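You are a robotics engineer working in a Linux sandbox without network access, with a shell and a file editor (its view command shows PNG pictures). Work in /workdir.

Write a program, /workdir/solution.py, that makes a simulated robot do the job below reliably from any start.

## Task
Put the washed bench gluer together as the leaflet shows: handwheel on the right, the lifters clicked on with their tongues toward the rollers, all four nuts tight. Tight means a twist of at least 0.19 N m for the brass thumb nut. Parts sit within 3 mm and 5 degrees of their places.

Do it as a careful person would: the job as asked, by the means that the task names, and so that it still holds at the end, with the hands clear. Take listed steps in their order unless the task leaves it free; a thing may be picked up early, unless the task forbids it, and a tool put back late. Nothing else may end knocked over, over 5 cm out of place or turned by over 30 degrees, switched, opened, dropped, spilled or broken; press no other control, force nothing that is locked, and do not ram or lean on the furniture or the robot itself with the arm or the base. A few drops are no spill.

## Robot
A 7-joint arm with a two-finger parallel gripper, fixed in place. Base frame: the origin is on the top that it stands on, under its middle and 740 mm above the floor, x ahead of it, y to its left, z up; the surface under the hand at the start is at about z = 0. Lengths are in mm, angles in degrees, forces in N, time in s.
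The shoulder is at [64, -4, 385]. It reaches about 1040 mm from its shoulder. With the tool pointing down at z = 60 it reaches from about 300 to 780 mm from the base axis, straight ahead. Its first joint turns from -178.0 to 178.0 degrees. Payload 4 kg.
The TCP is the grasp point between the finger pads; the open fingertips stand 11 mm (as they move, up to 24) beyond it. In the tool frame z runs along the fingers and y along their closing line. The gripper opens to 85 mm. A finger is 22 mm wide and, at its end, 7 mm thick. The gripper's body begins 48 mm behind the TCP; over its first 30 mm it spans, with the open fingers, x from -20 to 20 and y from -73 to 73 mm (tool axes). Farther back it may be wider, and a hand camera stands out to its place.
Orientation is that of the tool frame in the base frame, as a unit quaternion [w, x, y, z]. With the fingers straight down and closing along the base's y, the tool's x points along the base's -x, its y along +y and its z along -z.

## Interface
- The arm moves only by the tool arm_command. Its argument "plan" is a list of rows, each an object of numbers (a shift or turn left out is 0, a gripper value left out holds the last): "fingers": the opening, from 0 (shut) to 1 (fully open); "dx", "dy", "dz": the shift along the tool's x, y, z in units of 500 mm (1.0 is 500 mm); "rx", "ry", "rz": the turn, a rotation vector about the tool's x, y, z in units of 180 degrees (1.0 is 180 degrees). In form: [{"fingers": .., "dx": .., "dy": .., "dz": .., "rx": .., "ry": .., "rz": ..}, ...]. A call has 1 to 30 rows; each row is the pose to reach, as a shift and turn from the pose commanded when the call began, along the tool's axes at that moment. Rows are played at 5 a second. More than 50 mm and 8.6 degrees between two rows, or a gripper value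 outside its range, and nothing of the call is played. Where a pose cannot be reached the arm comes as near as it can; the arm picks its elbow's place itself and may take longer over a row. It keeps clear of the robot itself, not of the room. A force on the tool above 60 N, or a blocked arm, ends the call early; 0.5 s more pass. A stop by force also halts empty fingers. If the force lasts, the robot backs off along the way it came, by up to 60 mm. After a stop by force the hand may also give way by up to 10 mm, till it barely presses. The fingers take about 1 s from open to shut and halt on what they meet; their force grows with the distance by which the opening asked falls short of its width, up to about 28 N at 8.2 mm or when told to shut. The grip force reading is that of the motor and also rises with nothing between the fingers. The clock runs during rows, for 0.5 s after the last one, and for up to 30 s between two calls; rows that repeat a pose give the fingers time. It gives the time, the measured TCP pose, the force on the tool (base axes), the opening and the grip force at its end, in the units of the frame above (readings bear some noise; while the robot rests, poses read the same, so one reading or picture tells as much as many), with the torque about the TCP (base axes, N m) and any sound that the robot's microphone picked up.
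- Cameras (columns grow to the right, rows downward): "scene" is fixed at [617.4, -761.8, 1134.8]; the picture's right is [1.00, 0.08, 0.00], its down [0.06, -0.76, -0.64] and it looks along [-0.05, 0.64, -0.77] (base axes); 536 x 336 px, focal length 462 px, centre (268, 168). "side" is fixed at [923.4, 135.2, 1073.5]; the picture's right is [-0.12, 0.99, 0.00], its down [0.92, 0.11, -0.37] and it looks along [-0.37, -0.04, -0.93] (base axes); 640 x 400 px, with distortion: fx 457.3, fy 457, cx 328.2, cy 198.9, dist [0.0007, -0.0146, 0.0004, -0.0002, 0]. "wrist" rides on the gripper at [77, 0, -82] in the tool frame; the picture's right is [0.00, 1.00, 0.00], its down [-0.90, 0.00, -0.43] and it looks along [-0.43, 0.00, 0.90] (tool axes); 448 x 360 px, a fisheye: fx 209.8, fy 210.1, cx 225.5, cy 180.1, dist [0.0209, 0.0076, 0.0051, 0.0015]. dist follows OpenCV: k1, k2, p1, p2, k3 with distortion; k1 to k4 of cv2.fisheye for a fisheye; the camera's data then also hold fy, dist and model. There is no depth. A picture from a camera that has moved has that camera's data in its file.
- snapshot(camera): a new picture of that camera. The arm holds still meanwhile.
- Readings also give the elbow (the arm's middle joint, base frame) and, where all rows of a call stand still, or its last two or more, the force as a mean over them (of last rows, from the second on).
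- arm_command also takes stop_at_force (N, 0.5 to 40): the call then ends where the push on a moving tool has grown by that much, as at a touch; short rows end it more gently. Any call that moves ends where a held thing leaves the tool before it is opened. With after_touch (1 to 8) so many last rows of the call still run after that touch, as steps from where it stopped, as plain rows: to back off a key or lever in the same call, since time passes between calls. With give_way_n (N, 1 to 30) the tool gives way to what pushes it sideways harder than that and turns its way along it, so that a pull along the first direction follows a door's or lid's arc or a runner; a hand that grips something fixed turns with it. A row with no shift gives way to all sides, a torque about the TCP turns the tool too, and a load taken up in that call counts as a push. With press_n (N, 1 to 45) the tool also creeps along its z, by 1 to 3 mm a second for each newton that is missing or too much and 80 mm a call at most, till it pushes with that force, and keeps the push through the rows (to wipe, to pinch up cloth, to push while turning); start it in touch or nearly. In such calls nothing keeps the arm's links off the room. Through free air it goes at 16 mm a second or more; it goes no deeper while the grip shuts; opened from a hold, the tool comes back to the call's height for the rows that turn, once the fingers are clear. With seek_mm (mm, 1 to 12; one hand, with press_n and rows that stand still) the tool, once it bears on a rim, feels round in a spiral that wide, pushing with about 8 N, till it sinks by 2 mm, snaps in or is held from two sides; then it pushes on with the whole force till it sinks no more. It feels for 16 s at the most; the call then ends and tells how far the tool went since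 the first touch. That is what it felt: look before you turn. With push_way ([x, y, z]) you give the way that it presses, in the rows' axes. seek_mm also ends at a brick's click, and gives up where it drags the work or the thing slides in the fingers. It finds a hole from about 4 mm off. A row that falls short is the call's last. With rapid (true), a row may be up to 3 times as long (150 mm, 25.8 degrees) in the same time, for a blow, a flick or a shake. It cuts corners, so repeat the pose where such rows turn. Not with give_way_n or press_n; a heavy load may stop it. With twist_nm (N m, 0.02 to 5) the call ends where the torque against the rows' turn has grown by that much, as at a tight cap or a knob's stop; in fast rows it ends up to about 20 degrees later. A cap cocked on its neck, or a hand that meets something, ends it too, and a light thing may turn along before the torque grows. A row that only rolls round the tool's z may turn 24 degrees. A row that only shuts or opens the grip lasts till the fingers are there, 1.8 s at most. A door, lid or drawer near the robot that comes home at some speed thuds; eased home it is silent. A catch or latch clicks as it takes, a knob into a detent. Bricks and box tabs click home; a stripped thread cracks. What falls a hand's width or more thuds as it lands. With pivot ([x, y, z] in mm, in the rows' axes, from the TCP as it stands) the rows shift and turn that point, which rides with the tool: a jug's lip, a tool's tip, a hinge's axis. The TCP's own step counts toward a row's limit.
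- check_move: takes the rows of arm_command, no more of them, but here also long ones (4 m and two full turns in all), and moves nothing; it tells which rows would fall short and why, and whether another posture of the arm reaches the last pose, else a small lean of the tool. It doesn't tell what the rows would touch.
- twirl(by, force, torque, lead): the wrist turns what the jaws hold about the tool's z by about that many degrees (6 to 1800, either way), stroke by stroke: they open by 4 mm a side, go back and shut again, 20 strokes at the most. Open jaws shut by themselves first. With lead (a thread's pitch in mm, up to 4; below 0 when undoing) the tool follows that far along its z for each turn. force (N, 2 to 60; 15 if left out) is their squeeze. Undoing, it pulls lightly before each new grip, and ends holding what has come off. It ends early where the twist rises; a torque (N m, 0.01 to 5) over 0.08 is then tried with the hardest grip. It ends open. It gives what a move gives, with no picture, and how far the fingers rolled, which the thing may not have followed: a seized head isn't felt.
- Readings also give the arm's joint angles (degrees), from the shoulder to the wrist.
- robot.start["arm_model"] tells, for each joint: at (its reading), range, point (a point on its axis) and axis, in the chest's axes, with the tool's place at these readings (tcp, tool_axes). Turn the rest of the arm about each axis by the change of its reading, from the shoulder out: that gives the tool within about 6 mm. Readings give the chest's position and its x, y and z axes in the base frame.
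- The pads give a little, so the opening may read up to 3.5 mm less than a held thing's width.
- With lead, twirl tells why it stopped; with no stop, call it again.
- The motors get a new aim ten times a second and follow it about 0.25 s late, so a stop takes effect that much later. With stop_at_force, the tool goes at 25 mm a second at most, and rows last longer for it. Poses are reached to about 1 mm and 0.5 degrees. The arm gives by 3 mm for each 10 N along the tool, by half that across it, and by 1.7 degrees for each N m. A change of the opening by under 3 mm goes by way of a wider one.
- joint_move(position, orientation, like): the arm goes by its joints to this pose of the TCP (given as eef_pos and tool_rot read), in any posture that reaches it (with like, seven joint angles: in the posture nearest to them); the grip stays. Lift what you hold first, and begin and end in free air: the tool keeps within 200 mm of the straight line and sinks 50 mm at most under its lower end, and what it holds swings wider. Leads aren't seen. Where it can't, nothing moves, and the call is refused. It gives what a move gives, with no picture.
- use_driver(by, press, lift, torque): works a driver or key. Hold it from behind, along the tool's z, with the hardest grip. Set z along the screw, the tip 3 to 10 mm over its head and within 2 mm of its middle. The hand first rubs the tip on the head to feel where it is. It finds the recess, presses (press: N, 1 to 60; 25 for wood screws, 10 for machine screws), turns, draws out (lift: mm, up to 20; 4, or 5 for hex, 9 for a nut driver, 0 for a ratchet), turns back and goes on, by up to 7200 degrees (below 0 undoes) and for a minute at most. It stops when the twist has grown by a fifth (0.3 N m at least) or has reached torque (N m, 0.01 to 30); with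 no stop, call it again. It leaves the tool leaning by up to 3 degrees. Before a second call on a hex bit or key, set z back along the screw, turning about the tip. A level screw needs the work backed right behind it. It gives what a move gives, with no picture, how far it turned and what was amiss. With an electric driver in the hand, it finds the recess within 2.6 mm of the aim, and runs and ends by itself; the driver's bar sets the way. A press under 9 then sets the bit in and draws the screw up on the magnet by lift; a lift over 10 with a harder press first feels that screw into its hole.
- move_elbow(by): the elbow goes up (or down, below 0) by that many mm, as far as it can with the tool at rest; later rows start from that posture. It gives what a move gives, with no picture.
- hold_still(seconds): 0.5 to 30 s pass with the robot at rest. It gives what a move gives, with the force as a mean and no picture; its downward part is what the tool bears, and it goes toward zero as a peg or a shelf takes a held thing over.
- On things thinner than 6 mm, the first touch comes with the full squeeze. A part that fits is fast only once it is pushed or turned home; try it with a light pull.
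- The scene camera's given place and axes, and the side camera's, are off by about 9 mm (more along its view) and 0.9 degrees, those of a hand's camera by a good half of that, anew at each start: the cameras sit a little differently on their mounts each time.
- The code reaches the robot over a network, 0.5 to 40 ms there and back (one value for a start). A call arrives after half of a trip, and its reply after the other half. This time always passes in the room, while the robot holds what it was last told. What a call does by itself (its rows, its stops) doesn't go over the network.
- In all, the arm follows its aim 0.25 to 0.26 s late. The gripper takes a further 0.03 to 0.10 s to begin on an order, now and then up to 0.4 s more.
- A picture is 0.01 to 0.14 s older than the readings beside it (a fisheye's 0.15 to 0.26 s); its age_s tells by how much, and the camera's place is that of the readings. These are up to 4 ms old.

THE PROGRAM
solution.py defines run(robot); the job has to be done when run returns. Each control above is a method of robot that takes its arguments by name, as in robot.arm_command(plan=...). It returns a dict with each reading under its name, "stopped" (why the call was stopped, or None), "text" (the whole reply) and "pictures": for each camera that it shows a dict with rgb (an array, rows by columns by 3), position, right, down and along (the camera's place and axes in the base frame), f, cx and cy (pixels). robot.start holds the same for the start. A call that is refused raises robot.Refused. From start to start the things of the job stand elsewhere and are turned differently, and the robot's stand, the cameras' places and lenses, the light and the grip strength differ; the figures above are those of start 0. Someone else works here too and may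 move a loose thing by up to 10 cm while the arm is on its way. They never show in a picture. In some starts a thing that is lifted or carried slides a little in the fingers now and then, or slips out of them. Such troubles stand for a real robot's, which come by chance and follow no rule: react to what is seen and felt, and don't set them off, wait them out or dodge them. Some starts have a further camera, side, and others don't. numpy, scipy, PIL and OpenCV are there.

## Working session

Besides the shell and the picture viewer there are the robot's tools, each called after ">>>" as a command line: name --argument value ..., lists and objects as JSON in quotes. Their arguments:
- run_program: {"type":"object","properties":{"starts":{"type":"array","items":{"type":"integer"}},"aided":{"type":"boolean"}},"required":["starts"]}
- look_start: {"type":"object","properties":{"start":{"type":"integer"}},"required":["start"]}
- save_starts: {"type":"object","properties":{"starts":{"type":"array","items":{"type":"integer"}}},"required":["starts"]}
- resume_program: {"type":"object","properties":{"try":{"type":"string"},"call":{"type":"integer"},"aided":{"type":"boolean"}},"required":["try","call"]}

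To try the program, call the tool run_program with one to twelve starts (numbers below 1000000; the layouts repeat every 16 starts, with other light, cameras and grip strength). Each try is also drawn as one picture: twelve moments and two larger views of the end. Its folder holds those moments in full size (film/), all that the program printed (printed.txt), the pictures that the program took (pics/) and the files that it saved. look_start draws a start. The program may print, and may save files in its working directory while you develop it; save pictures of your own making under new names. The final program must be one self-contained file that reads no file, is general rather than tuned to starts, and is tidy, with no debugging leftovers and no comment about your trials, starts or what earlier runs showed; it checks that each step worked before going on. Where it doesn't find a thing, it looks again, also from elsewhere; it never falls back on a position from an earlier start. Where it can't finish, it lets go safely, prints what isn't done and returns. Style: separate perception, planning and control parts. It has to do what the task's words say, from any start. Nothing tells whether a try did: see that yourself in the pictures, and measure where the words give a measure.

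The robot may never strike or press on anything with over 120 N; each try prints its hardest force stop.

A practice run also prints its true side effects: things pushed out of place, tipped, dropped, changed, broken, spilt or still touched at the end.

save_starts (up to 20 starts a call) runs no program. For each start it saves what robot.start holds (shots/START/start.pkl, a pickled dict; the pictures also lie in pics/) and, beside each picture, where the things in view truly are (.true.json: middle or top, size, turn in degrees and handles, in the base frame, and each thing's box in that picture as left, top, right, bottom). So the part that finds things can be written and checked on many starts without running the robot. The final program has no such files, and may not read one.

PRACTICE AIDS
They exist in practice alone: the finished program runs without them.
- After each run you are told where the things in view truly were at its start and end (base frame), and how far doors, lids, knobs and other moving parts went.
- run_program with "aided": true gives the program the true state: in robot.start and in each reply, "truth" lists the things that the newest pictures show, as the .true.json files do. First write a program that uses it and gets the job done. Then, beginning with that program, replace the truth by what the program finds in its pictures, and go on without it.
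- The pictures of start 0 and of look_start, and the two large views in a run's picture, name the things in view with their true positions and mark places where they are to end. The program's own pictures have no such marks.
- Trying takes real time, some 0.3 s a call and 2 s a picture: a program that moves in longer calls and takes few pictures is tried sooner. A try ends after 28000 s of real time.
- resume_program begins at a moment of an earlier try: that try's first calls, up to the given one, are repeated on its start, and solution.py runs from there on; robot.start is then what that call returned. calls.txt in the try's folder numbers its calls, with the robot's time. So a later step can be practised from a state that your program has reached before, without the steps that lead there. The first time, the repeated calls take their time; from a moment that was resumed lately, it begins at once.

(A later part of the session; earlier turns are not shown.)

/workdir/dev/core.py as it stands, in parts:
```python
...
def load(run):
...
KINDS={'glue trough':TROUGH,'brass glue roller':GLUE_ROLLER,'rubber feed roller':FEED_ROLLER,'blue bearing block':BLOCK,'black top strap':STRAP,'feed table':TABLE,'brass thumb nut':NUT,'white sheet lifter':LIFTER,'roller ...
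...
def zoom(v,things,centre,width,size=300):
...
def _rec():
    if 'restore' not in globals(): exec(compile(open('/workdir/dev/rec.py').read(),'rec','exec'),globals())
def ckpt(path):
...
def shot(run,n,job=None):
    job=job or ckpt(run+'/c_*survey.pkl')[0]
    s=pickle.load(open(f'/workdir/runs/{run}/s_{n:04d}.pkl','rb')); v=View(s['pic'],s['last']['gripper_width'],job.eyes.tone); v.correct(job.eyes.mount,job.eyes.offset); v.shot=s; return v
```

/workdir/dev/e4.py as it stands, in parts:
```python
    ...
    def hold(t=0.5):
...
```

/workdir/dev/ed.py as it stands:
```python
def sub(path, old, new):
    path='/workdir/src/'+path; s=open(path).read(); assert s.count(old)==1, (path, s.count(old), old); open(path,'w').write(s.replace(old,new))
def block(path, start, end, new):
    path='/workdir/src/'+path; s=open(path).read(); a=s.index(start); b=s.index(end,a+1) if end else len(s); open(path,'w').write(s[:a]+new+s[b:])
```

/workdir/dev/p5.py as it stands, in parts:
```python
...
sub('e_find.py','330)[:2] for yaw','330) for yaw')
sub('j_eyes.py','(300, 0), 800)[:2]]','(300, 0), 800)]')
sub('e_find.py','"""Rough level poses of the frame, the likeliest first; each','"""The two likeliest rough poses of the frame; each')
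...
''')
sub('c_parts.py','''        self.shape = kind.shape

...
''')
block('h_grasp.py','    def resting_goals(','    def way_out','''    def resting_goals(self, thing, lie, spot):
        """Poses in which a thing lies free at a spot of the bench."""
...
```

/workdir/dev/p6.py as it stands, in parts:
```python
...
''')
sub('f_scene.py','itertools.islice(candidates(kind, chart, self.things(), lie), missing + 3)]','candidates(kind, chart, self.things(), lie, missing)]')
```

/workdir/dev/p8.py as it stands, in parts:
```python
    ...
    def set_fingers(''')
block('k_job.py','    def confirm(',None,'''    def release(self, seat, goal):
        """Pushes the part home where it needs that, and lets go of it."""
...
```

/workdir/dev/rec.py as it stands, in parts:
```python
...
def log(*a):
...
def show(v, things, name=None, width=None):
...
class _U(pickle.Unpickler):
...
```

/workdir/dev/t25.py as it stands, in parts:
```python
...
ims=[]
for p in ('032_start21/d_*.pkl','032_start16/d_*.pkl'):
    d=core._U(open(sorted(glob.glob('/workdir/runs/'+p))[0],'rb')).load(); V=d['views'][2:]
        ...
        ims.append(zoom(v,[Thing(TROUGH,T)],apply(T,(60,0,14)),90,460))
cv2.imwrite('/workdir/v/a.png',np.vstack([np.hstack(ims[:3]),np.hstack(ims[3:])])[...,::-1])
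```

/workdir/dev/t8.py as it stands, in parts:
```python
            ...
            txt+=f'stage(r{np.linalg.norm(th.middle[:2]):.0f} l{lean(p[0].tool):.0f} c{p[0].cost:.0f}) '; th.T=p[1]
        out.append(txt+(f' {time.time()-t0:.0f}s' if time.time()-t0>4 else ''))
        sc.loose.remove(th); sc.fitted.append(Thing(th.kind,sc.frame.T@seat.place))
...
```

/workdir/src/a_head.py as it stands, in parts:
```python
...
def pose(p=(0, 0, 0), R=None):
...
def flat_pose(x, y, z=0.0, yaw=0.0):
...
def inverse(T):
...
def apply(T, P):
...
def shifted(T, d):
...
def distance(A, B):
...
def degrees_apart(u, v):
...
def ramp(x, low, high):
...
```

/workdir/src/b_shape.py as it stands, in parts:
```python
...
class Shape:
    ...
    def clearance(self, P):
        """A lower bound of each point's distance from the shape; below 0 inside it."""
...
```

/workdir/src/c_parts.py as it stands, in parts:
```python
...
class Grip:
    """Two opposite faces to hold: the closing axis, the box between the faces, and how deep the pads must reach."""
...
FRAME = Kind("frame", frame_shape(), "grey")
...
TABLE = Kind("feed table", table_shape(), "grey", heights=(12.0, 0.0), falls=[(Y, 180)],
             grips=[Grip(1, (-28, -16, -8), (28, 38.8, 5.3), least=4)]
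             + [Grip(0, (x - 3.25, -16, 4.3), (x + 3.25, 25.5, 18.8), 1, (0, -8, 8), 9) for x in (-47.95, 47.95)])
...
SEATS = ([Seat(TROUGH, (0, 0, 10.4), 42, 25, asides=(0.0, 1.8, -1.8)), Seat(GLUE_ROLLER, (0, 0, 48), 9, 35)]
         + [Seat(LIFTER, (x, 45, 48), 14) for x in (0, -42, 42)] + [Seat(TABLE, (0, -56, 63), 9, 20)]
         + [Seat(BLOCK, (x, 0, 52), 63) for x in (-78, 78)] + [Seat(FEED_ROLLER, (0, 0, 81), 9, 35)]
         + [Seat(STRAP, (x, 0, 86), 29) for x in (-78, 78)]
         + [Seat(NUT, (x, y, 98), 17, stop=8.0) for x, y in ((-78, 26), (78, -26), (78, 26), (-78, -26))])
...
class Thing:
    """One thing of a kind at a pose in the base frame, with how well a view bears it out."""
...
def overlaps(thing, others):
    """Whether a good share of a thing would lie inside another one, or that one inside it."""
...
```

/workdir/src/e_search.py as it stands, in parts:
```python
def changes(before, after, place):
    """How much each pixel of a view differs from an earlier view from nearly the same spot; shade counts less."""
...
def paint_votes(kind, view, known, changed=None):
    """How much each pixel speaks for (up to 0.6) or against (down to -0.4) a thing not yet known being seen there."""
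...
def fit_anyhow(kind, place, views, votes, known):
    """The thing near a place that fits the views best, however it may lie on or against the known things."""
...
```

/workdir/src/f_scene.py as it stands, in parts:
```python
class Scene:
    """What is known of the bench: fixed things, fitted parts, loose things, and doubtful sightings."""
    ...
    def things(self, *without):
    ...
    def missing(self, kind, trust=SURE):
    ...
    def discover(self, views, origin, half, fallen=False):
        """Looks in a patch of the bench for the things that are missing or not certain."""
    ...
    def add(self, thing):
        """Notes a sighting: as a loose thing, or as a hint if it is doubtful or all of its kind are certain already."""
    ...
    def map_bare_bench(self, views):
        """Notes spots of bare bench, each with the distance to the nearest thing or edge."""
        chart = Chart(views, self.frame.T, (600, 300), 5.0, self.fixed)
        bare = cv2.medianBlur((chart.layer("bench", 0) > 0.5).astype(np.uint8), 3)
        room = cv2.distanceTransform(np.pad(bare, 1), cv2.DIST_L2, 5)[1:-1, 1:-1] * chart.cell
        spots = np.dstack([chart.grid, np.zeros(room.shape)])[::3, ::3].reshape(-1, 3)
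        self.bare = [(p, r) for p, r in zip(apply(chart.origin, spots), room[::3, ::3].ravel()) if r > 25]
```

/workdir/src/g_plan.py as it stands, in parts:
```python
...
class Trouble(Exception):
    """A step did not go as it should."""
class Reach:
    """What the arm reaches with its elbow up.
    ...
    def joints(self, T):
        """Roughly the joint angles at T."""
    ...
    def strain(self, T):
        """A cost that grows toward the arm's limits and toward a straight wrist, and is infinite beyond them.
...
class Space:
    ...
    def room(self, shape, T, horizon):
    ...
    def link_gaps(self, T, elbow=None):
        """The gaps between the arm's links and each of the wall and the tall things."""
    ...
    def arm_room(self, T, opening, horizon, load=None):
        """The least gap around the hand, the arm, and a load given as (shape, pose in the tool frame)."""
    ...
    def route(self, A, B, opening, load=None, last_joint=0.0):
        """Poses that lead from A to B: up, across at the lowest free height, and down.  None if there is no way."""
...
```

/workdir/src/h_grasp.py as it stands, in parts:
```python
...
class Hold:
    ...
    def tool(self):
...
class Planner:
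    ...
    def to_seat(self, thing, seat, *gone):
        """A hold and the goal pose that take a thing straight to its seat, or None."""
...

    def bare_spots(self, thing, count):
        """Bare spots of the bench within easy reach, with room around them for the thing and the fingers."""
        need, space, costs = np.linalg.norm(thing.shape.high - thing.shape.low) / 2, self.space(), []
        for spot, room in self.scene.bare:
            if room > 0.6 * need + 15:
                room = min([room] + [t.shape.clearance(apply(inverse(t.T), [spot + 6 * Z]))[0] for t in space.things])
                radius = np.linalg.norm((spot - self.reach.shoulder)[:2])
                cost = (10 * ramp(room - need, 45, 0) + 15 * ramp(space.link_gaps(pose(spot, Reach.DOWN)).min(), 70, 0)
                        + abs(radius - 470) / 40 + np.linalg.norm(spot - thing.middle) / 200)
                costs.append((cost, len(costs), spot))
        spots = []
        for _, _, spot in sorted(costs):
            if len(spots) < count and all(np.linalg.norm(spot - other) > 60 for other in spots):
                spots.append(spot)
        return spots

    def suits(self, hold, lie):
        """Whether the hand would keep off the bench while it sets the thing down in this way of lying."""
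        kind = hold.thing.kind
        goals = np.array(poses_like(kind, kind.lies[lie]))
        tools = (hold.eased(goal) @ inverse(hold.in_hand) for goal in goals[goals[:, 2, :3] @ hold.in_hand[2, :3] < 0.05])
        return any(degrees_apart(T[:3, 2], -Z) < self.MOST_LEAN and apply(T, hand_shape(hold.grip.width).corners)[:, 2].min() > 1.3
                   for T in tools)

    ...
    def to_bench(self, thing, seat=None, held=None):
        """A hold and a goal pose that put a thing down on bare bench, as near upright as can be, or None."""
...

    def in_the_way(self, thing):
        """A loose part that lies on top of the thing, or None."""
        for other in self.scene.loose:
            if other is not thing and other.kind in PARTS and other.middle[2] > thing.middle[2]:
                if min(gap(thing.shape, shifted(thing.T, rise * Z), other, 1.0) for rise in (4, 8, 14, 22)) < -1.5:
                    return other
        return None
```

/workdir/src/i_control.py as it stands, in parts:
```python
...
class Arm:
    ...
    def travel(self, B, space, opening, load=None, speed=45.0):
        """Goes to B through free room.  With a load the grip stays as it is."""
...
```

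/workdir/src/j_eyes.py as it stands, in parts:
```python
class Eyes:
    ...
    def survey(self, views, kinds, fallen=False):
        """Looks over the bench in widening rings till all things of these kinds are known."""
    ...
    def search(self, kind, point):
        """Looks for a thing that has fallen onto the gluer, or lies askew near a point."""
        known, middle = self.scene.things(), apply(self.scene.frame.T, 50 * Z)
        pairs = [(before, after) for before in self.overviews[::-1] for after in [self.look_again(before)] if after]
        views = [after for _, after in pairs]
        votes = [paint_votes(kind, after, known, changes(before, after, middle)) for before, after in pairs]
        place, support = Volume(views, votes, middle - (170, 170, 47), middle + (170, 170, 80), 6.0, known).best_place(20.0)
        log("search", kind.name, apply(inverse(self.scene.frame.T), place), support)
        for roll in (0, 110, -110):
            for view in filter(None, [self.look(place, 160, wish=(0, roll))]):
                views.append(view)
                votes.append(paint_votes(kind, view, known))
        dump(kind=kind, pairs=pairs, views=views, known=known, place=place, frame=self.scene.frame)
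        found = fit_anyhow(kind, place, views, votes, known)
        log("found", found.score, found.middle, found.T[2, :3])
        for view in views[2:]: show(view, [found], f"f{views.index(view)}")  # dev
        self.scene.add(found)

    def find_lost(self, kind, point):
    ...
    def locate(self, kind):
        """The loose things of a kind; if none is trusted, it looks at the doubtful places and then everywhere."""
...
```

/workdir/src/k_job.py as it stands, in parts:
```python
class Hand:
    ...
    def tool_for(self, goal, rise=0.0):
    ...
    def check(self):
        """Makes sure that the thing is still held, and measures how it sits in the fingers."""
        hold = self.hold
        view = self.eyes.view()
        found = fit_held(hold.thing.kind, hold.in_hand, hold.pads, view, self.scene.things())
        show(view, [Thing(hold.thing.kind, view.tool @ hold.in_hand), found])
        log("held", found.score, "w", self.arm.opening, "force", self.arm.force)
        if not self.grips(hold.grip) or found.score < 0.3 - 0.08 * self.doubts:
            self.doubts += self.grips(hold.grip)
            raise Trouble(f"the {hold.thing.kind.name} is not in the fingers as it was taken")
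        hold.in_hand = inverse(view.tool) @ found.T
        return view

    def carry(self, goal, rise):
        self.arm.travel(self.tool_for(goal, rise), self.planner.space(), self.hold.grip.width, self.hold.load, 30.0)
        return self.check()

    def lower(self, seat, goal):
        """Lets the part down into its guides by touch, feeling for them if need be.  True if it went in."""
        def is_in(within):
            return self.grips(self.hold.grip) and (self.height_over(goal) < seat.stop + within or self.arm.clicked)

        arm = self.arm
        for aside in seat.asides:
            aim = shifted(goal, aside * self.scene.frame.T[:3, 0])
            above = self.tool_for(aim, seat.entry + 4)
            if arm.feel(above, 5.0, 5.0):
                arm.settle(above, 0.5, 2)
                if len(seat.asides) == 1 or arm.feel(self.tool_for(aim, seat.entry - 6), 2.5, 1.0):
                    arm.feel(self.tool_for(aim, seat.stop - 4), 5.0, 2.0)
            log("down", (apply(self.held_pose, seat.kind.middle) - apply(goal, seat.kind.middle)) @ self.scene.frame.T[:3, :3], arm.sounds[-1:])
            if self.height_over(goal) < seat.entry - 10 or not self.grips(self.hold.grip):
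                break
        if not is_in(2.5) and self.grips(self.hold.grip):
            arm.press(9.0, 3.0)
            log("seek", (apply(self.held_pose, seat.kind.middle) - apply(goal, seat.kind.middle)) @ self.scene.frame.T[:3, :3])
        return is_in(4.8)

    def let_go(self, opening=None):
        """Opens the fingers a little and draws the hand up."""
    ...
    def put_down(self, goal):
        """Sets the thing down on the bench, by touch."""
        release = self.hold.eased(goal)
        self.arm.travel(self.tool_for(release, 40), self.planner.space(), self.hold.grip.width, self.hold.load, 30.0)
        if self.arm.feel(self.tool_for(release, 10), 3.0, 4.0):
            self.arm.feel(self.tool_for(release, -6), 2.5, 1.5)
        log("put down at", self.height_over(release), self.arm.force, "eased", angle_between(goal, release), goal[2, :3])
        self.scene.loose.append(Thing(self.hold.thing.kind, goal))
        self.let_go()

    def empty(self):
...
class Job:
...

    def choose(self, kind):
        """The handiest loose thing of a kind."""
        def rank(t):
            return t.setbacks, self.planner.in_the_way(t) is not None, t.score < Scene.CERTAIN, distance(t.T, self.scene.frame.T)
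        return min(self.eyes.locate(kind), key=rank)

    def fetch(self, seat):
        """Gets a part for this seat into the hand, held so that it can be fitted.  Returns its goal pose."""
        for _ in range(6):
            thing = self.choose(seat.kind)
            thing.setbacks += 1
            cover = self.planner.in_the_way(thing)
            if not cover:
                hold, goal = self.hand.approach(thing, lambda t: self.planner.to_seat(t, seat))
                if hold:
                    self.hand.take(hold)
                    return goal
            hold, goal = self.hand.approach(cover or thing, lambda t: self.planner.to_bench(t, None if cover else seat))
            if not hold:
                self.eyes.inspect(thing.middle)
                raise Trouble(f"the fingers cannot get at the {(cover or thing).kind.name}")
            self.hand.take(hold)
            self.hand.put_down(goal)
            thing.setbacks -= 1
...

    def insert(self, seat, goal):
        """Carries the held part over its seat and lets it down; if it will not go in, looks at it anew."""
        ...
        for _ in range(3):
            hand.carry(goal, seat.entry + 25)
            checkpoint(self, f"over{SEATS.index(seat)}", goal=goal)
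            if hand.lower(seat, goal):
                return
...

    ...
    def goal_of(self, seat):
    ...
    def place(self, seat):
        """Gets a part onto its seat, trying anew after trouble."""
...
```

View /workdir/runs/032_start17/film.png

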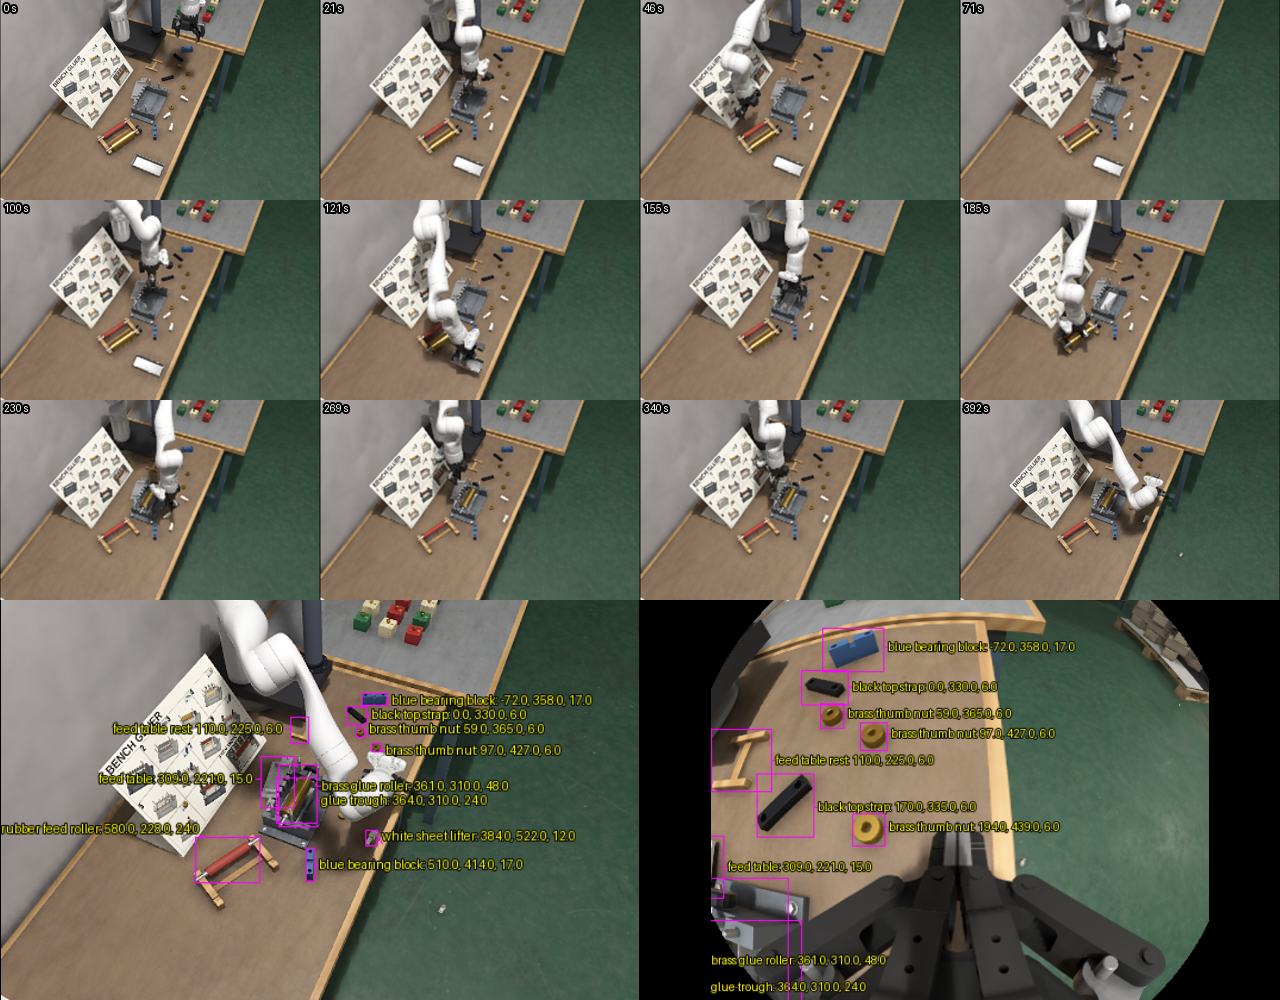

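```bash
cd /workdir; cat > dev/t26.py <<'E'
from core import *
import core
core._rec()
NAMES={v:k for k,v in KINDS.items()}
ims=[]
for p in sorted(sum([glob.glob('/workdir/runs/'+a+'/d_*.pkl') for a in sys.argv[1:]],[])):
    d=core._U(open(p,'rb')).load(); kind,known,V=d['kind'],d['known'],d['views']; n=int(p[-8:-4])
    for t in known: t.shape=t.kind.shape
    mid=apply(d['frame'].T,50*Z); np_=len(d['pairs'])
    votes=[paint_votes(kind,a,known,changes(b,a,mid)) for b,a in d['pairs']]+[paint_votes(kind,v,known) for v in V[np_:]]
    tr=[t for f in sorted(glob.glob(p[:-10]+'s_*.pkl')) if n-45<int(f[-8:-4])<=n for t in (pickle.load(open(f,'rb'))['truth'] or []) if t['name']==NAMES[kind]]
    t0=time.time(); f=fit_anyhow(kind,d['place'],V,votes,known)
    near=min(tr,key=lambda t:np.linalg.norm(t['centre']-d['place']),default=None)
    print(p[14:],kind.name,round(f.score,2),f.middle,f.T[2,:3],'true',near and near['centre'],'place',d['place'],round(time.time()-t0),flush=True)
    ims+= [zoom(v,[f],d['place'],max(110,3*kind.shape.radius),280) for v in V[-2:]]
while len(ims)%4: ims.append(ims[0]*0)
cv2.imwrite('/workdir/v/a.png',np.vstack([np.hstack(ims[i:i+4]) for i in range(0,len(ims),4)])[...,::-1])
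E
cd dev; python t26.py '032*'
```

```text
032_start16/d_0160.pkl glue trough 0.52 [568.66 144.35  39.47] [-0.15  0.96  0.23] true [573.0, 145.0, 23.0] place [573.32 144.73  27.  ] 9
032_start17/d_0231.pkl sheet lifter 0.85 [241.86 161.48   7.87] [ 1.   -0.   -0.02] true [242.0, 162.0, 7.0] place [248.9  157.76  15.04] 6
032_start18/d_0354.pkl feed table 0.28 [404.39 342.57  55.76] [ 0.07 -1.   -0.06] true [415.0, 341.0, 61.0] place [359.05 344.19  69.03] 11
032_start20/d_0670.pkl thumb nut 0.82 [453.5  200.77  51.08] [-0.08  1.    0.04] true [453.0, 201.0, 50.0] place [459.67 198.82  69.  ] 7
032_start20/d_0803.pkl thumb nut 0.08 [313.13 338.77  49.24] [ 0.64 -0.76  0.05] true [453.0, 201.0, 50.0] place [333.67 336.82  69.  ] 2
032_start20/d_1054.pkl thumb nut 0.86 [523.63 189.21  73.52] [ 0.05 -0.06 -1.  ] true [524.0, 189.0, 74.0] place [525.67 186.82  75.  ] 7
032_start21/d_0195.pkl glue trough 0.72 [378.25 250.    15.48] [ 0.01  0.04 -1.  ] true [378.0, 250.0, 14.0] place [381.54 258.41  27.02] 9
```

View /workdir/v/a.png

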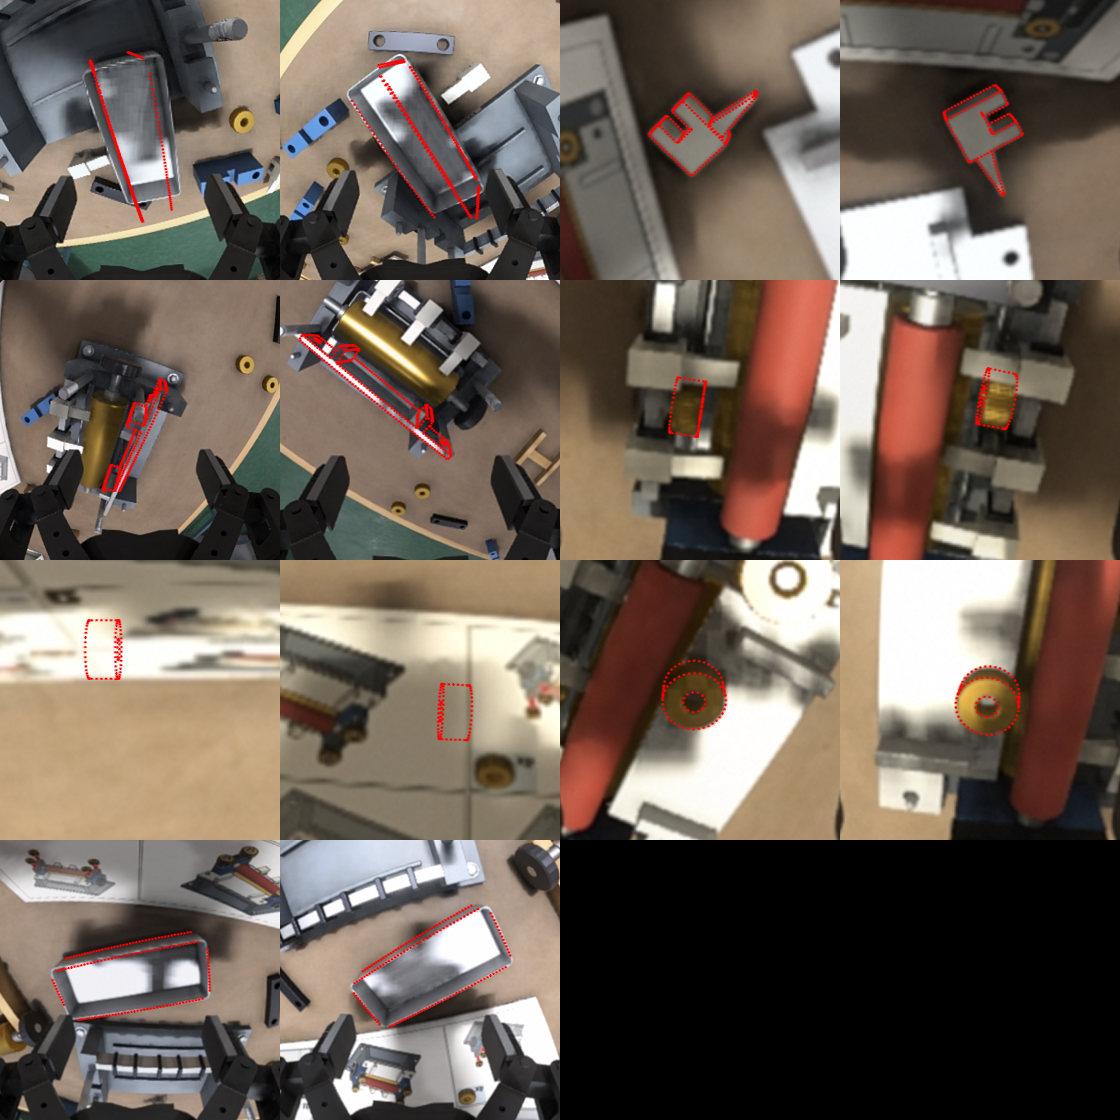

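```bash
cd /workdir; cat > /tmp/p.py <<'E'
import sys; sys.path.insert(0,'/workdir/dev')
from ed import *
sub('f_scene.py','''        self.bare = [(p, r) for p, r in zip(apply(chart.origin, spots), room[::3, ::3].ravel()) if r > 25]
''','''        self.bare = [(p, r) for p, r in zip(apply(chart.origin, spots), room[::3, ::3].ravel()) if r > 25]

    @functools.cached_property
    def outline(self):
        return ConvexHull([spot[:2] for spot, _ in self.bare]).equations

    def inland(self, point):
        """How far a point is from the edge of the bench, as far as that has been seen."""
        return 25 - (self.outline @ (*point[:2], 1)).max()
''')
sub('h_grasp.py','''                        + abs(radius - 470) / 40 + np.linalg.norm(spot - thing.middle) / 200)''','''                        + 10 * ramp(self.scene.inland(spot), 150, 50) + abs(radius - 470) / 40
                        + np.linalg.norm(spot - thing.middle) / 200)''')
sub('h_grasp.py','''    def in_the_way(self, thing):''','''    def way_round(self, hold, start, end):
        """Low tool poses that take a small part round the gluer, not across it, to the side that is nearest its seat."""
        frame, space = self.scene.frame.T, self.space()
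        a, b = (apply(inverse(frame) @ T @ hold.in_hand, hold.thing.kind.middle)[:2] for T in (start, end))
        low, high = FRAME.shape.low[:2] - 30, FRAME.shape.high[:2] + 35

        @functools.cache
        def tool_at(*spot):
            tools = (shifted(end, frame[:3, :3] @ (*(spot - b), -drop)) for drop in np.linspace(end[2, 3] - start[2, 3], 0, 5))
            return next((T for T in tools if self.reach.strain(T) < 5 and space.arm_room(T, hold.grip.width, 15.0, hold.load) > 14), None)

        def risk(way):
            total = 0.0
            for p, q in zip([a, *way], [*way, b]):
                P = np.linspace(p, q, 30)
                over = np.mean(((P > low + 25) & (P < high - 25)).all(1))
                total += 30 + np.linalg.norm(np.subtract(q, p)) * (1 + 8 * over + np.mean(P[:, 1] < low[1] + 25))
            return total

        corners = list(itertools.product(*zip(low, high)))
        gates = [(low[0], b[1]), (high[0], b[1]), (b[0], low[1]), (b[0], high[1])]
        ways = [()] + [(*rest, gate) for gate in gates for n in range(3) for rest in itertools.permutations(corners, n)]
        return next([tool_at(*p) for p in way] for way in sorted(ways, key=risk) if all(tool_at(*p) is not None for p in way))

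    def in_the_way(self, thing):''')
sub('k_job.py','''        self.arm.travel(self.tool_for(goal, rise), self.planner.space(), self.hold.grip.width, self.hold.load, 30.0)
        return self.check()
''','''        """Takes the thing to a height over its goal, and checks it there."""
        end, small = self.tool_for(goal, rise), self.hold.thing.shape.radius < 60
        for T in (self.planner.way_round(self.hold, self.arm.T, end) if small else []) + [end]:
            self.move_to(T)
        self.check()

    def move_to(self, tool):
        self.arm.travel(tool, self.planner.space(), self.hold.grip.width, self.hold.load, 30.0)
''')
sub('k_job.py','''        self.arm.travel(self.tool_for(release, 40), self.planner.space(), self.hold.grip.width, self.hold.load, 30.0)
''','''        self.move_to(self.tool_for(release, 40))
''')
sub('k_job.py','''        hold.in_hand = inverse(view.tool) @ found.T
        return view
''','''        hold.in_hand = inverse(view.tool) @ found.T
''')
sub('k_job.py','''    def choose(self, kind):
        """The handiest loose thing of a kind."""
        def rank(t):
            return t.setbacks, self.planner.in_the_way(t) is not None, t.score < Scene.CERTAIN, distance(t.T, self.scene.frame.T)
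        return min(self.eyes.locate(kind), key=rank)
''','''    def choose(self, seat):
        """The handiest loose part for a seat."""
        def rank(t):
            return t.setbacks, self.planner.in_the_way(t) is not None, t.score < Scene.CERTAIN, distance(t.T, self.goal_of(seat))
        return min(self.eyes.locate(seat.kind), key=rank)
''')
sub('k_job.py','self.choose(seat.kind)','self.choose(seat)')
sub('j_eyes.py','''        found = fit_anyhow(kind, place, views, votes, known)
        log("found", found.score, found.middle, found.T[2, :3])
        for view in views[2:]: show(view, [found], f"f{views.index(view)}")  # dev
        self.scene.add(found)
''','''        self.scene.discover(views, flat_pose(*place[:2]), (150, 150), fallen=True)
        if self.scene.missing(kind, Scene.CERTAIN) > 0:
            found = fit_anyhow(kind, place, views, votes, known)
            log("found", found.score, found.middle, found.T[2, :3])
            for view in views[2:]: show(view, [found], f"f{views.index(view)}")  # dev
            if not overlaps(found, self.scene.loose):
                self.scene.add(found)
''')
sub('c_parts.py','''grips=[Grip(1, (-28, -16, -8), (28, 38.8, 5.3), least=4)]''','''grips=[Grip(1, (-28, -16, -8), (28, 38.8, 5.3), least=4), Grip(2, (-28, -16, 0), (28, 38.8, 5.3), 5, least=10)]''')
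E
python /tmp/p.py; cat > dev/t27.py <<'E'
from core import *
import matplotlib; matplotlib.use('Agg'); import matplotlib.pyplot as plt
runs=sys.argv[1:]; fig,axs=plt.subplots((len(runs)+1)//2,2,figsize=(15,4.2*((len(runs)+1)//2)))
for run,ax in zip(runs,axs.ravel()):
    job,_=ckpt(run+'/c_*survey.pkl'); sc,pl=job.scene,job.planner; B=inverse(sc.frame.T); out=[]
    for t in sc.things(): t.missed_from=[]
    P=apply(B,[p for p,r in sc.bare]); ax.scatter(P[:,0],P[:,1],c=[min(sc.inland(p),150) for p,r in sc.bare],s=6,cmap='Greys',vmax=400)
    for t in sc.things():
        C=apply(B@t.T,t.shape.corners)[:,:2]; h=ConvexHull(C); ax.fill(*C[h.vertices].T,alpha=.3)
    for seat in SEATS:
        c=[t for t in sc.loose if t.kind is seat.kind]
        if not c: out.append('none'); continue
        th=min(c,key=lambda t:distance(t.T,sc.frame.T@seat.place)); t0=time.time(); txt=seat.kind.name.split()[-1][:4]+':'
        for k in range(3):
            p=pl.to_seat(th,seat)
            if p: break
            q=pl.to_bench(th,seat)
            if not q: txt+='FAIL'; break
            ax.annotate('',apply(B,q[1][:3,3])[:2],apply(B,th.middle)[:2],arrowprops=dict(arrowstyle='->',color='r')); txt+='stage '; th.T=q[1]
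        sc.loose.remove(th)
        if p:
            h,g=p; A=shifted(h.tool,45*Z); E=shifted(g@inverse(h.in_hand),(seat.entry+25)*Z); t1=time.time()
            way=(pl.way_round(h,A,E) if th.shape.radius<60 else [])+[E]; path=[A]; sp=pl.space()
            for T in way:
                r=sp.route(path[-1],T,h.grip.width,h.load,job.arm.reach.joints(path[-1])[6])
                if r is None: txt+='NOROUTE'; break
                path+=r
            Q=np.array([apply(B@T@h.in_hand,th.kind.middle) for T in path]); ax.plot(Q[:,0],Q[:,1],lw=1); txt+=f'l{degrees_apart(h.tool[:3,2],-Z):.0f} v{len(way)-1} z{np.median(Q[:,2]):.0f}/{Q[:,2].max():.0f}'
        out.append(txt+(f' {time.time()-t0:.0f}s' if time.time()-t0>4 else '')); sc.fitted.append(Thing(th.kind,sc.frame.T@seat.place))
    print(run,' | '.join(out),flush=True); ax.set_aspect(1); ax.set_xlim(-600,600); ax.set_ylim(-260,330); ax.set_title(run)
plt.tight_layout(); plt.savefig('/workdir/v/a.png',dpi=95)
E
ls -d runs/*/c_*survey.pkl | cut -d/ -f2 | tr '\n' ' '; cd dev; python -c "import matplotlib" && python t27.py 032_start16 032_start17 032_start18 032_start19 032_start20 032_start21
```

```text
013_start0 015_start1 023_start0 023_start15 023_start3 023_start5 025_start14 025_start2 025_start3 025_start6 029_start14 029_start2 029_start6 029_start8 030_start10 030_start11 030_start12 030_start13 030_start7 030_start9 032_start16 032_start17 032_start18 032_start19 032_start20 032_start21 Traceback (most recent call last):
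  File "<string>", line 1, in <module>
    import matplotlib
ModuleNotFoundError: No module named 'matplotlib'
```

```bash
cd /workdir/dev; python - <<'E'
s=open('t27.py').read()
s=s.replace("import matplotlib; matplotlib.use('Agg'); import matplotlib.pyplot as plt\n","px=lambda P: (np.array(P)[...,:2]*(.6,-.6)+(360,200)).round().astype(np.int32)\nims=[]\n")
s=s.replace("runs=sys.argv[1:]; fig,axs=plt.subplots((len(runs)+1)//2,2,figsize=(15,4.2*((len(runs)+1)//2)))","runs=sys.argv[1:]")
s=s.replace("for run,ax in zip(runs,axs.ravel()):","for run in runs:\n    im=np.full((360,720,3),255,np.uint8); ims.append(im); cv2.putText(im,run,(4,16),0,.5,(0,0,0))")
s=s.replace("P=apply(B,[p for p,r in sc.bare]); ax.scatter(P[:,0],P[:,1],c=[min(sc.inland(p),150) for p,r in sc.bare],s=6,cmap='Greys',vmax=400)","for p,r in sc.bare: cv2.circle(im,tuple(map(int,px(apply(B,p)))),2,(200,200,200) if sc.inland(p)>100 else (200,220,255),-1)")
s=s.replace("ax.fill(*C[h.vertices].T,alpha=.3)","cv2.polylines(im,[px(C[h.vertices])],True,(90,90,90))")
s=s.replace("ax.annotate('',apply(B,q[1][:3,3])[:2],apply(B,th.middle)[:2],arrowprops=dict(arrowstyle='->',color='r'))","cv2.arrowedLine(im,tuple(map(int,px(apply(B,th.middle)))),tuple(map(int,px(apply(B,q[1][:3,3])))),(0,0,255))")
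s=s.replace("ax.plot(Q[:,0],Q[:,1],lw=1)","cv2.polylines(im,[px(Q)],False,(0,140,0) if seat.kind is NUT else (255,0,0) if th.shape.radius<60 else (200,150,200),1,cv2.LINE_AA)")
s=s.replace("; ax.set_aspect(1); ax.set_xlim(-600,600); ax.set_ylim(-260,330); ax.set_title(run)","")
s=s.replace("plt.tight_layout(); plt.savefig('/workdir/v/a.png',dpi=95)","ims+=ims[:len(ims)%2]; cv2.imwrite(os.environ.get('O','/workdir/v/a.png'),np.vstack([np.hstack(ims[i:i+2]) for i in range(0,len(ims),2)]))")
open('t27.py','w').write(s)
E
(O=/workdir/v/b.png python t27.py 025_start6 030_start7 029_start8 030_start9 030_start10 030_start11 > /tmp/b.txt 2>&1 &); python t27.py 032_start16 032_start17 032_start18 032_start19 032_start20 032_start21; sleep 20; cat /tmp/b.txt
```

```text
032_start16 trou:l0 v0 z179/179 | roll:l30 v0 z188/190 | lift:l0 v3 z117/147 | lift:l0 v2 z117/147 | lift:l0 v2 z87/147 | tabl:l0 v0 z156/156 | bloc:l0 v2 z122/175 | bloc:l0 v1 z92/176 | roll:l30 v0 z187/189 | stra:l0 v2 z111/158 | stra:stage l0 v3 z109/171 | nut:l0 v2 z111/165 | nut:l0 v1 z74/146 | nut:stage l0 v0 z143/146 | nut:stage l0 v2 z111/146
032_start17 trou:l20 v0 z180/182 | roll:l0 v0 z160/160 | lift:l0 v3 z97/117 | lift:l0 v3 z87/147 | lift:l0 v1 z147/168 | tabl:l5 v0 z150/151 | bloc:l0 v1 z122/176 | bloc:stage l0 v2 z182/182 | roll:l0 v0 z159/159 | stra:l0 v3 z122/171 | stra:stage l0 v2 z165/171 | nut:l0 v2 z104/146 | nut:l0 v1 z81/146 | nut:l0 v1 z95/159 | nut:l0 v3 z101/146
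032_start18 trou:l3 v0 z151/151 | roll:l0 v0 z160/160 | lift:l0 v3 z87/99 | lift:l0 v3 z87/158 | lift:l0 v2 z147/158 | tabl:l10 v0 z157/157 | bloc:l0 v2 z134/182 | bloc:l0 v1 z77/176 | roll:l0 v0 z159/159 | stra:l0 v3 z111/171 | stra:stage l0 v1 z111/165 | nut:l0 v2 z141/146 | nut:l0 v0 z143/146 | nut:l0 v1 z141/159 | nut:l0 v3 z111/159
032_start19 trou:l2 v0 z151/152 | roll:l0 v0 z160/160 | lift:l0 v3 z87/99 | lift:l0 v3 z87/147 | lift:l0 v3 z87/157 | tabl:l10 v0 z175/176 | bloc:stage l0 v2 z122/176 5s | bloc:l0 v1 z109/169 | roll:l0 v0 z159/159 | stra:FAIL 11s | stra:stage l0 v2 z143/158 | nut:l0 v2 z111/158 | nut:l0 v1 z141/158 | nut:stage l0 v1 z111/158 | nut:l0 v1 z111/146
032_start20 trou:l10 v0 z179/179 | roll:l30 v0 z188/190 | lift:stage l0 v1 z87/99 | lift:l0 v3 z87/147 | none | tabl:l0 v0 z156/156 | bloc:stage l0 v2 z116/176 6s | bloc:l0 v2 z92/176 | roll:l25 v0 z159/159 | stra:l0 v3 z111/171 | stra:stage l0 v2 z111/165 | nut:l0 v2 z111/165 | nut:l0 v1 z51/146 | nut:stage l0 v1 z111/165 | nut:stage l0 v2 z93/146
032_start21 trou:l0 v0 z179/179 | roll:l30 v0 z188/190 | lift:l0 v3 z117/147 | lift:l0 v3 z87/147 | lift:l0 v3 z72/147 | tabl:l0 v0 z156/156 | bloc:l0 v1 z92/176 | bloc:stage l0 v2 z122/176 | roll:l30 v0 z187/189 | stra:l0 v2 z147/171 | stra:l0 v0 z142/146 | nut:l0 v2 z97/165 | nut:l0 v1 z111/165 | nut:stage l0 v0 z142/146 | nut:stage l0 v2 z111/146
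025_start6 trou:l0 v0 z179/179 | roll:l0 v0 z160/160 | lift:l0 v3 z87/117 | lift:stage l0 v0 z145/145 | lift:l0 v2 z117/147 | tabl:l10 v0 z174/174 | bloc:l0 v2 z84/176 | bloc:stage l0 v2 z156/180 | roll:l0 v0 z159/159 | stra:l0 v2 z143/171 | stra:l2 v1 z115/146 | nut:l0 v2 z111/159 | nut:l0 v0 z143/146 | nut:l0 v1 z81/146 | nut:l0 v3 z99/159
030_start7 trou:l10 v0 z179/179 | roll:l30 v0 z188/190 | lift:l0 v3 z87/117 | lift:l0 v2 z87/147 | lift:l0 v3 z90/147 | tabl:l0 v0 z156/156 | bloc:l0 v2 z105/176 | bloc:stage l0 v2 z122/176 | roll:l30 v0 z157/159 | stra:l0 v3 z81/171 | stra:l0 v2 z51/146 | nut:l0 v2 z104/165 | nut:stage l0 v2 z77/146 | nut:stage l0 v0 z142/146 | nut:stage l0 v2 z95/146
029_start8 trou:l10 v0 z178/179 | roll:l0 v0 z160/160 | lift:l0 v2 z117/177 | lift:l0 v2 z87/147 | lift:l0 v3 z88/147 | tabl:l10 v0 z156/156 | bloc:l0 v2 z62/176 | bloc:l0 v1 z92/176 | roll:l0 v0 z159/159 | stra:l0 v3 z141/171 | stra:l0 v1 z141/146 | nut:l0 v2 z141/146 | nut:l0 v0 z143/146 | nut:l0 v1 z85/159 | nut:stage l0 v2 z111/158 4s
030_start9 trou:l0 v0 z179/179 | roll:l0 v0 z160/160 | lift:l0 v3 z87/117 | lift:l0 v3 z87/147 | lift:l0 v3 z77/147 | tabl:l10 v0 z323/327 | bloc:l0 v3 z122/182 | bloc:l0 v1 z78/176 | roll:l0 v0 z159/159 | stra:l0 v2 z119/146 | stra:l0 v1 z111/146 | nut:l0 v2 z135/165 | nut:l0 v0 z142/146 | nut:l0 v1 z111/159 | nut:stage l0 v3 z97/158
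030_start10 trou:l20 v0 z180/183 | roll:l0 v0 z160/160 | lift:l0 v2 z97/117 | lift:l0 v3 z87/147 | lift:l0 v3 z97/147 | tabl:l20 v0 z156/156 | bloc:l0 v3 z122/182 | bloc:stage l0 v1 z100/176 | roll:l0 v0 z159/159 | stra:l0 v2 z141/146 | stra:l0 v1 z51/146 | nut:l0 v2 z111/146 | nut:l0 v1 z83/159 | nut:l0 v1 z93/159 | nut:l0 v3 z98/158
030_start11 trou:l0 v0 z178/178 | roll:l0 v0 z160/160 | lift:l0 v0 z117/117 | lift:l0 v3 z87/157 | lift:l0 v2 z117/179 | tabl:l20 v0 z174/175 | bloc:l0 v2 z122/176 | bloc:l0 v1 z152/176 | roll:l0 v0 z159/159 | stra:l0 v3 z119/171 | stra:l0 v1 z68/165 | nut:l0 v2 z117/146 | nut:l0 v1 z111/159 | nut:l0 v1 z91/159 | nut:l0 v3 z107/159
```

View /workdir/v/a.png

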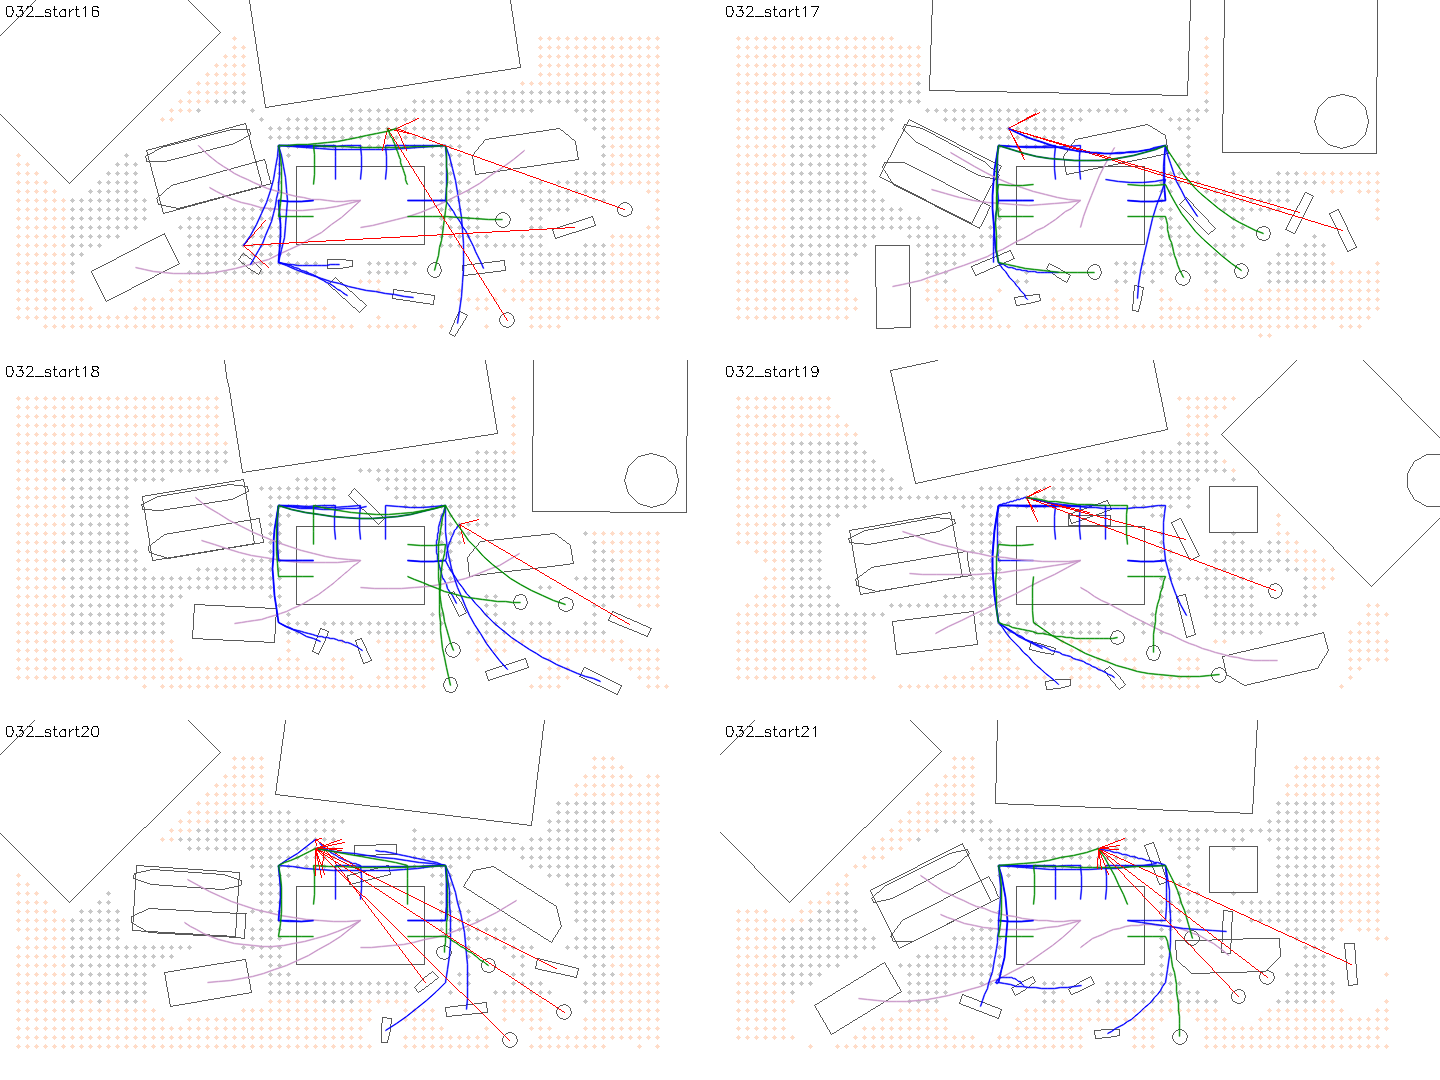

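```bash
cd /workdir; cat > /tmp/p.py <<'E'
import sys; sys.path.insert(0,'/workdir/dev')
from ed import *
block('h_grasp.py','    def bare_spots(self','    def suits(self','''    def bare_spots(self, thing, count):
        """Bare spots well inside the bench and within easy reach, with room around them for the thing and the hand."""
        need, space, costs = np.linalg.norm(thing.shape.high - thing.shape.low) / 2, self.space(), []
        for spot, room in self.scene.bare:
            if room > 0.6 * need + 15:
                gaps = {t: t.shape.clearance(apply(inverse(t.T), [spot + 6 * Z]))[0] for t in space.things}
                radius = np.linalg.norm((spot - self.reach.shoulder)[:2])
                cost = (10 * ramp(min(room, *gaps.values()) - need, 45, 0) + 6 * ramp(min(gaps[t] for t in space.tall), 110, 50)
                        + 15 * ramp(space.link_gaps(pose(spot, Reach.DOWN)).min(), 70, 0) + abs(radius - 470) / 40
                        + 10 * ramp(self.scene.inland(spot), 115, 45) + np.linalg.norm(spot - thing.middle) / 100)
                costs.append((cost, len(costs), spot))
        spots = []
        for _, _, spot in sorted(costs):
            if len(spots) < count and all(np.linalg.norm(spot - other) > 60 for other in spots):
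                spots.append(spot)
        return spots

''')
block('h_grasp.py','    def way_round(self','    def in_the_way(self','''    def way_round(self, hold, start, end):
        """Low tool poses between start and end that take a small part round the gluer rather than across it."""
        frame, space = self.scene.frame.T, self.space()
        a, b = (apply(inverse(frame) @ T @ hold.in_hand, hold.thing.kind.middle)[:2] for T in (start, end))
        low, high = FRAME.shape.low[:2] - 30, FRAME.shape.high[:2] + 35

        @functools.cache
        def tool_at(*spot):
            heights = np.arange(min(start[2, 3], end[2, 3]), 180, 20)
            tools = (shifted(end, frame[:3, :3] @ (*(spot - b), z - end[2, 3])) for z in heights)
            return next((T for T in tools if self.reach.strain(T) < 5 and space.arm_room(T, hold.grip.width, 15.0, hold.load) > 14), None)

        def risk(way):
            total = 0.0
            for p, q in zip([a, *way], [*way, b]):
                P = np.linspace(p, q, 30)
                over, in_front = np.mean(((P > low + 25) & (P < high - 25)).all(1)), np.mean(P[:, 1] < low[1] + 25)
                total += 30 + np.linalg.norm(np.subtract(q, p)) * (1 + 8 * over + in_front)
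            return total

        corners = list(itertools.product(*zip(low, high)))
        gates = [[], [(low[0], b[1])], [(high[0], b[1])], [(b[0], low[1])], [(b[0], high[1])]]
        ways = [[*rest, *gate] for gate in gates for n in range(3) for rest in itertools.permutations(corners, n)]
        return next([tool_at(*p) for p in way] for way in sorted(ways, key=risk) if all(tool_at(*p) is not None for p in way))

''')
block('k_job.py','    def carry(self, goal, rise):','    def lower(self','''    def carry(self, goal, rise):
        """Takes the thing to a height over its goal."""
        hold, end = self.hold, self.tool_for(goal, rise)
        for T in (self.planner.way_round(hold, self.arm.T, end) if hold.thing.shape.radius < 60 else []) + [end]:
            self.arm.travel(T, self.planner.space(), hold.grip.width, hold.load, 30.0)

''')
sub('k_job.py','        self.move_to(self.tool_for(release, 40))\n','        self.carry(release, 40)\n')
sub('k_job.py','            hand.carry(goal, seat.entry + 25)\n','            hand.carry(goal, seat.entry + 25)\n            hand.check()\n')
sub('k_job.py','''        self.scene.loose.append(Thing(self.hold.thing.kind, goal))
        self.let_go()
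''','''        if self.arm.opening < self.EMPTY:
            raise Trouble(f"the {self.hold.thing.kind.name} slipped out")
        self.scene.loose.append(Thing(self.hold.thing.kind, goal))
        self.let_go()
''')
E
python /tmp/p.py; cd dev; (O=/workdir/v/b.png python t27.py 025_start6 030_start7 029_start8 030_start9 030_start10 030_start11 030_start12 030_start13 > /tmp/b.txt 2>&1 &); python t27.py 032_start16 032_start17 032_start18 032_start19 032_start20 032_start21 029_start14 023_start15 | grep -o "^[0-9_a-z]*\|[a-z]*:[a-z ]*\(FAIL\|NOROUTE\)\|z[0-9]*/[23][0-9][0-9]" | tr '\n' ' '; sleep 20; cat /tmp/b.txt | grep -o "^[0-9_a-z]*\|[a-z]*:[a-z ]*\(FAIL\|NOROUTE\)\|z[0-9]*/[23][0-9][0-9]" | tr '\n' ' '; grep -c . /tmp/b.txt
```

```text
032_start16 032_start17 032_start18 032_start19 stra:FAIL 032_start20 032_start21 029_start14 trou:stage FAIL 023_start15 025_start6 030_start7 029_start8 030_start9 z323/327 030_start10 030_start11 030_start12 030_start13 8
```

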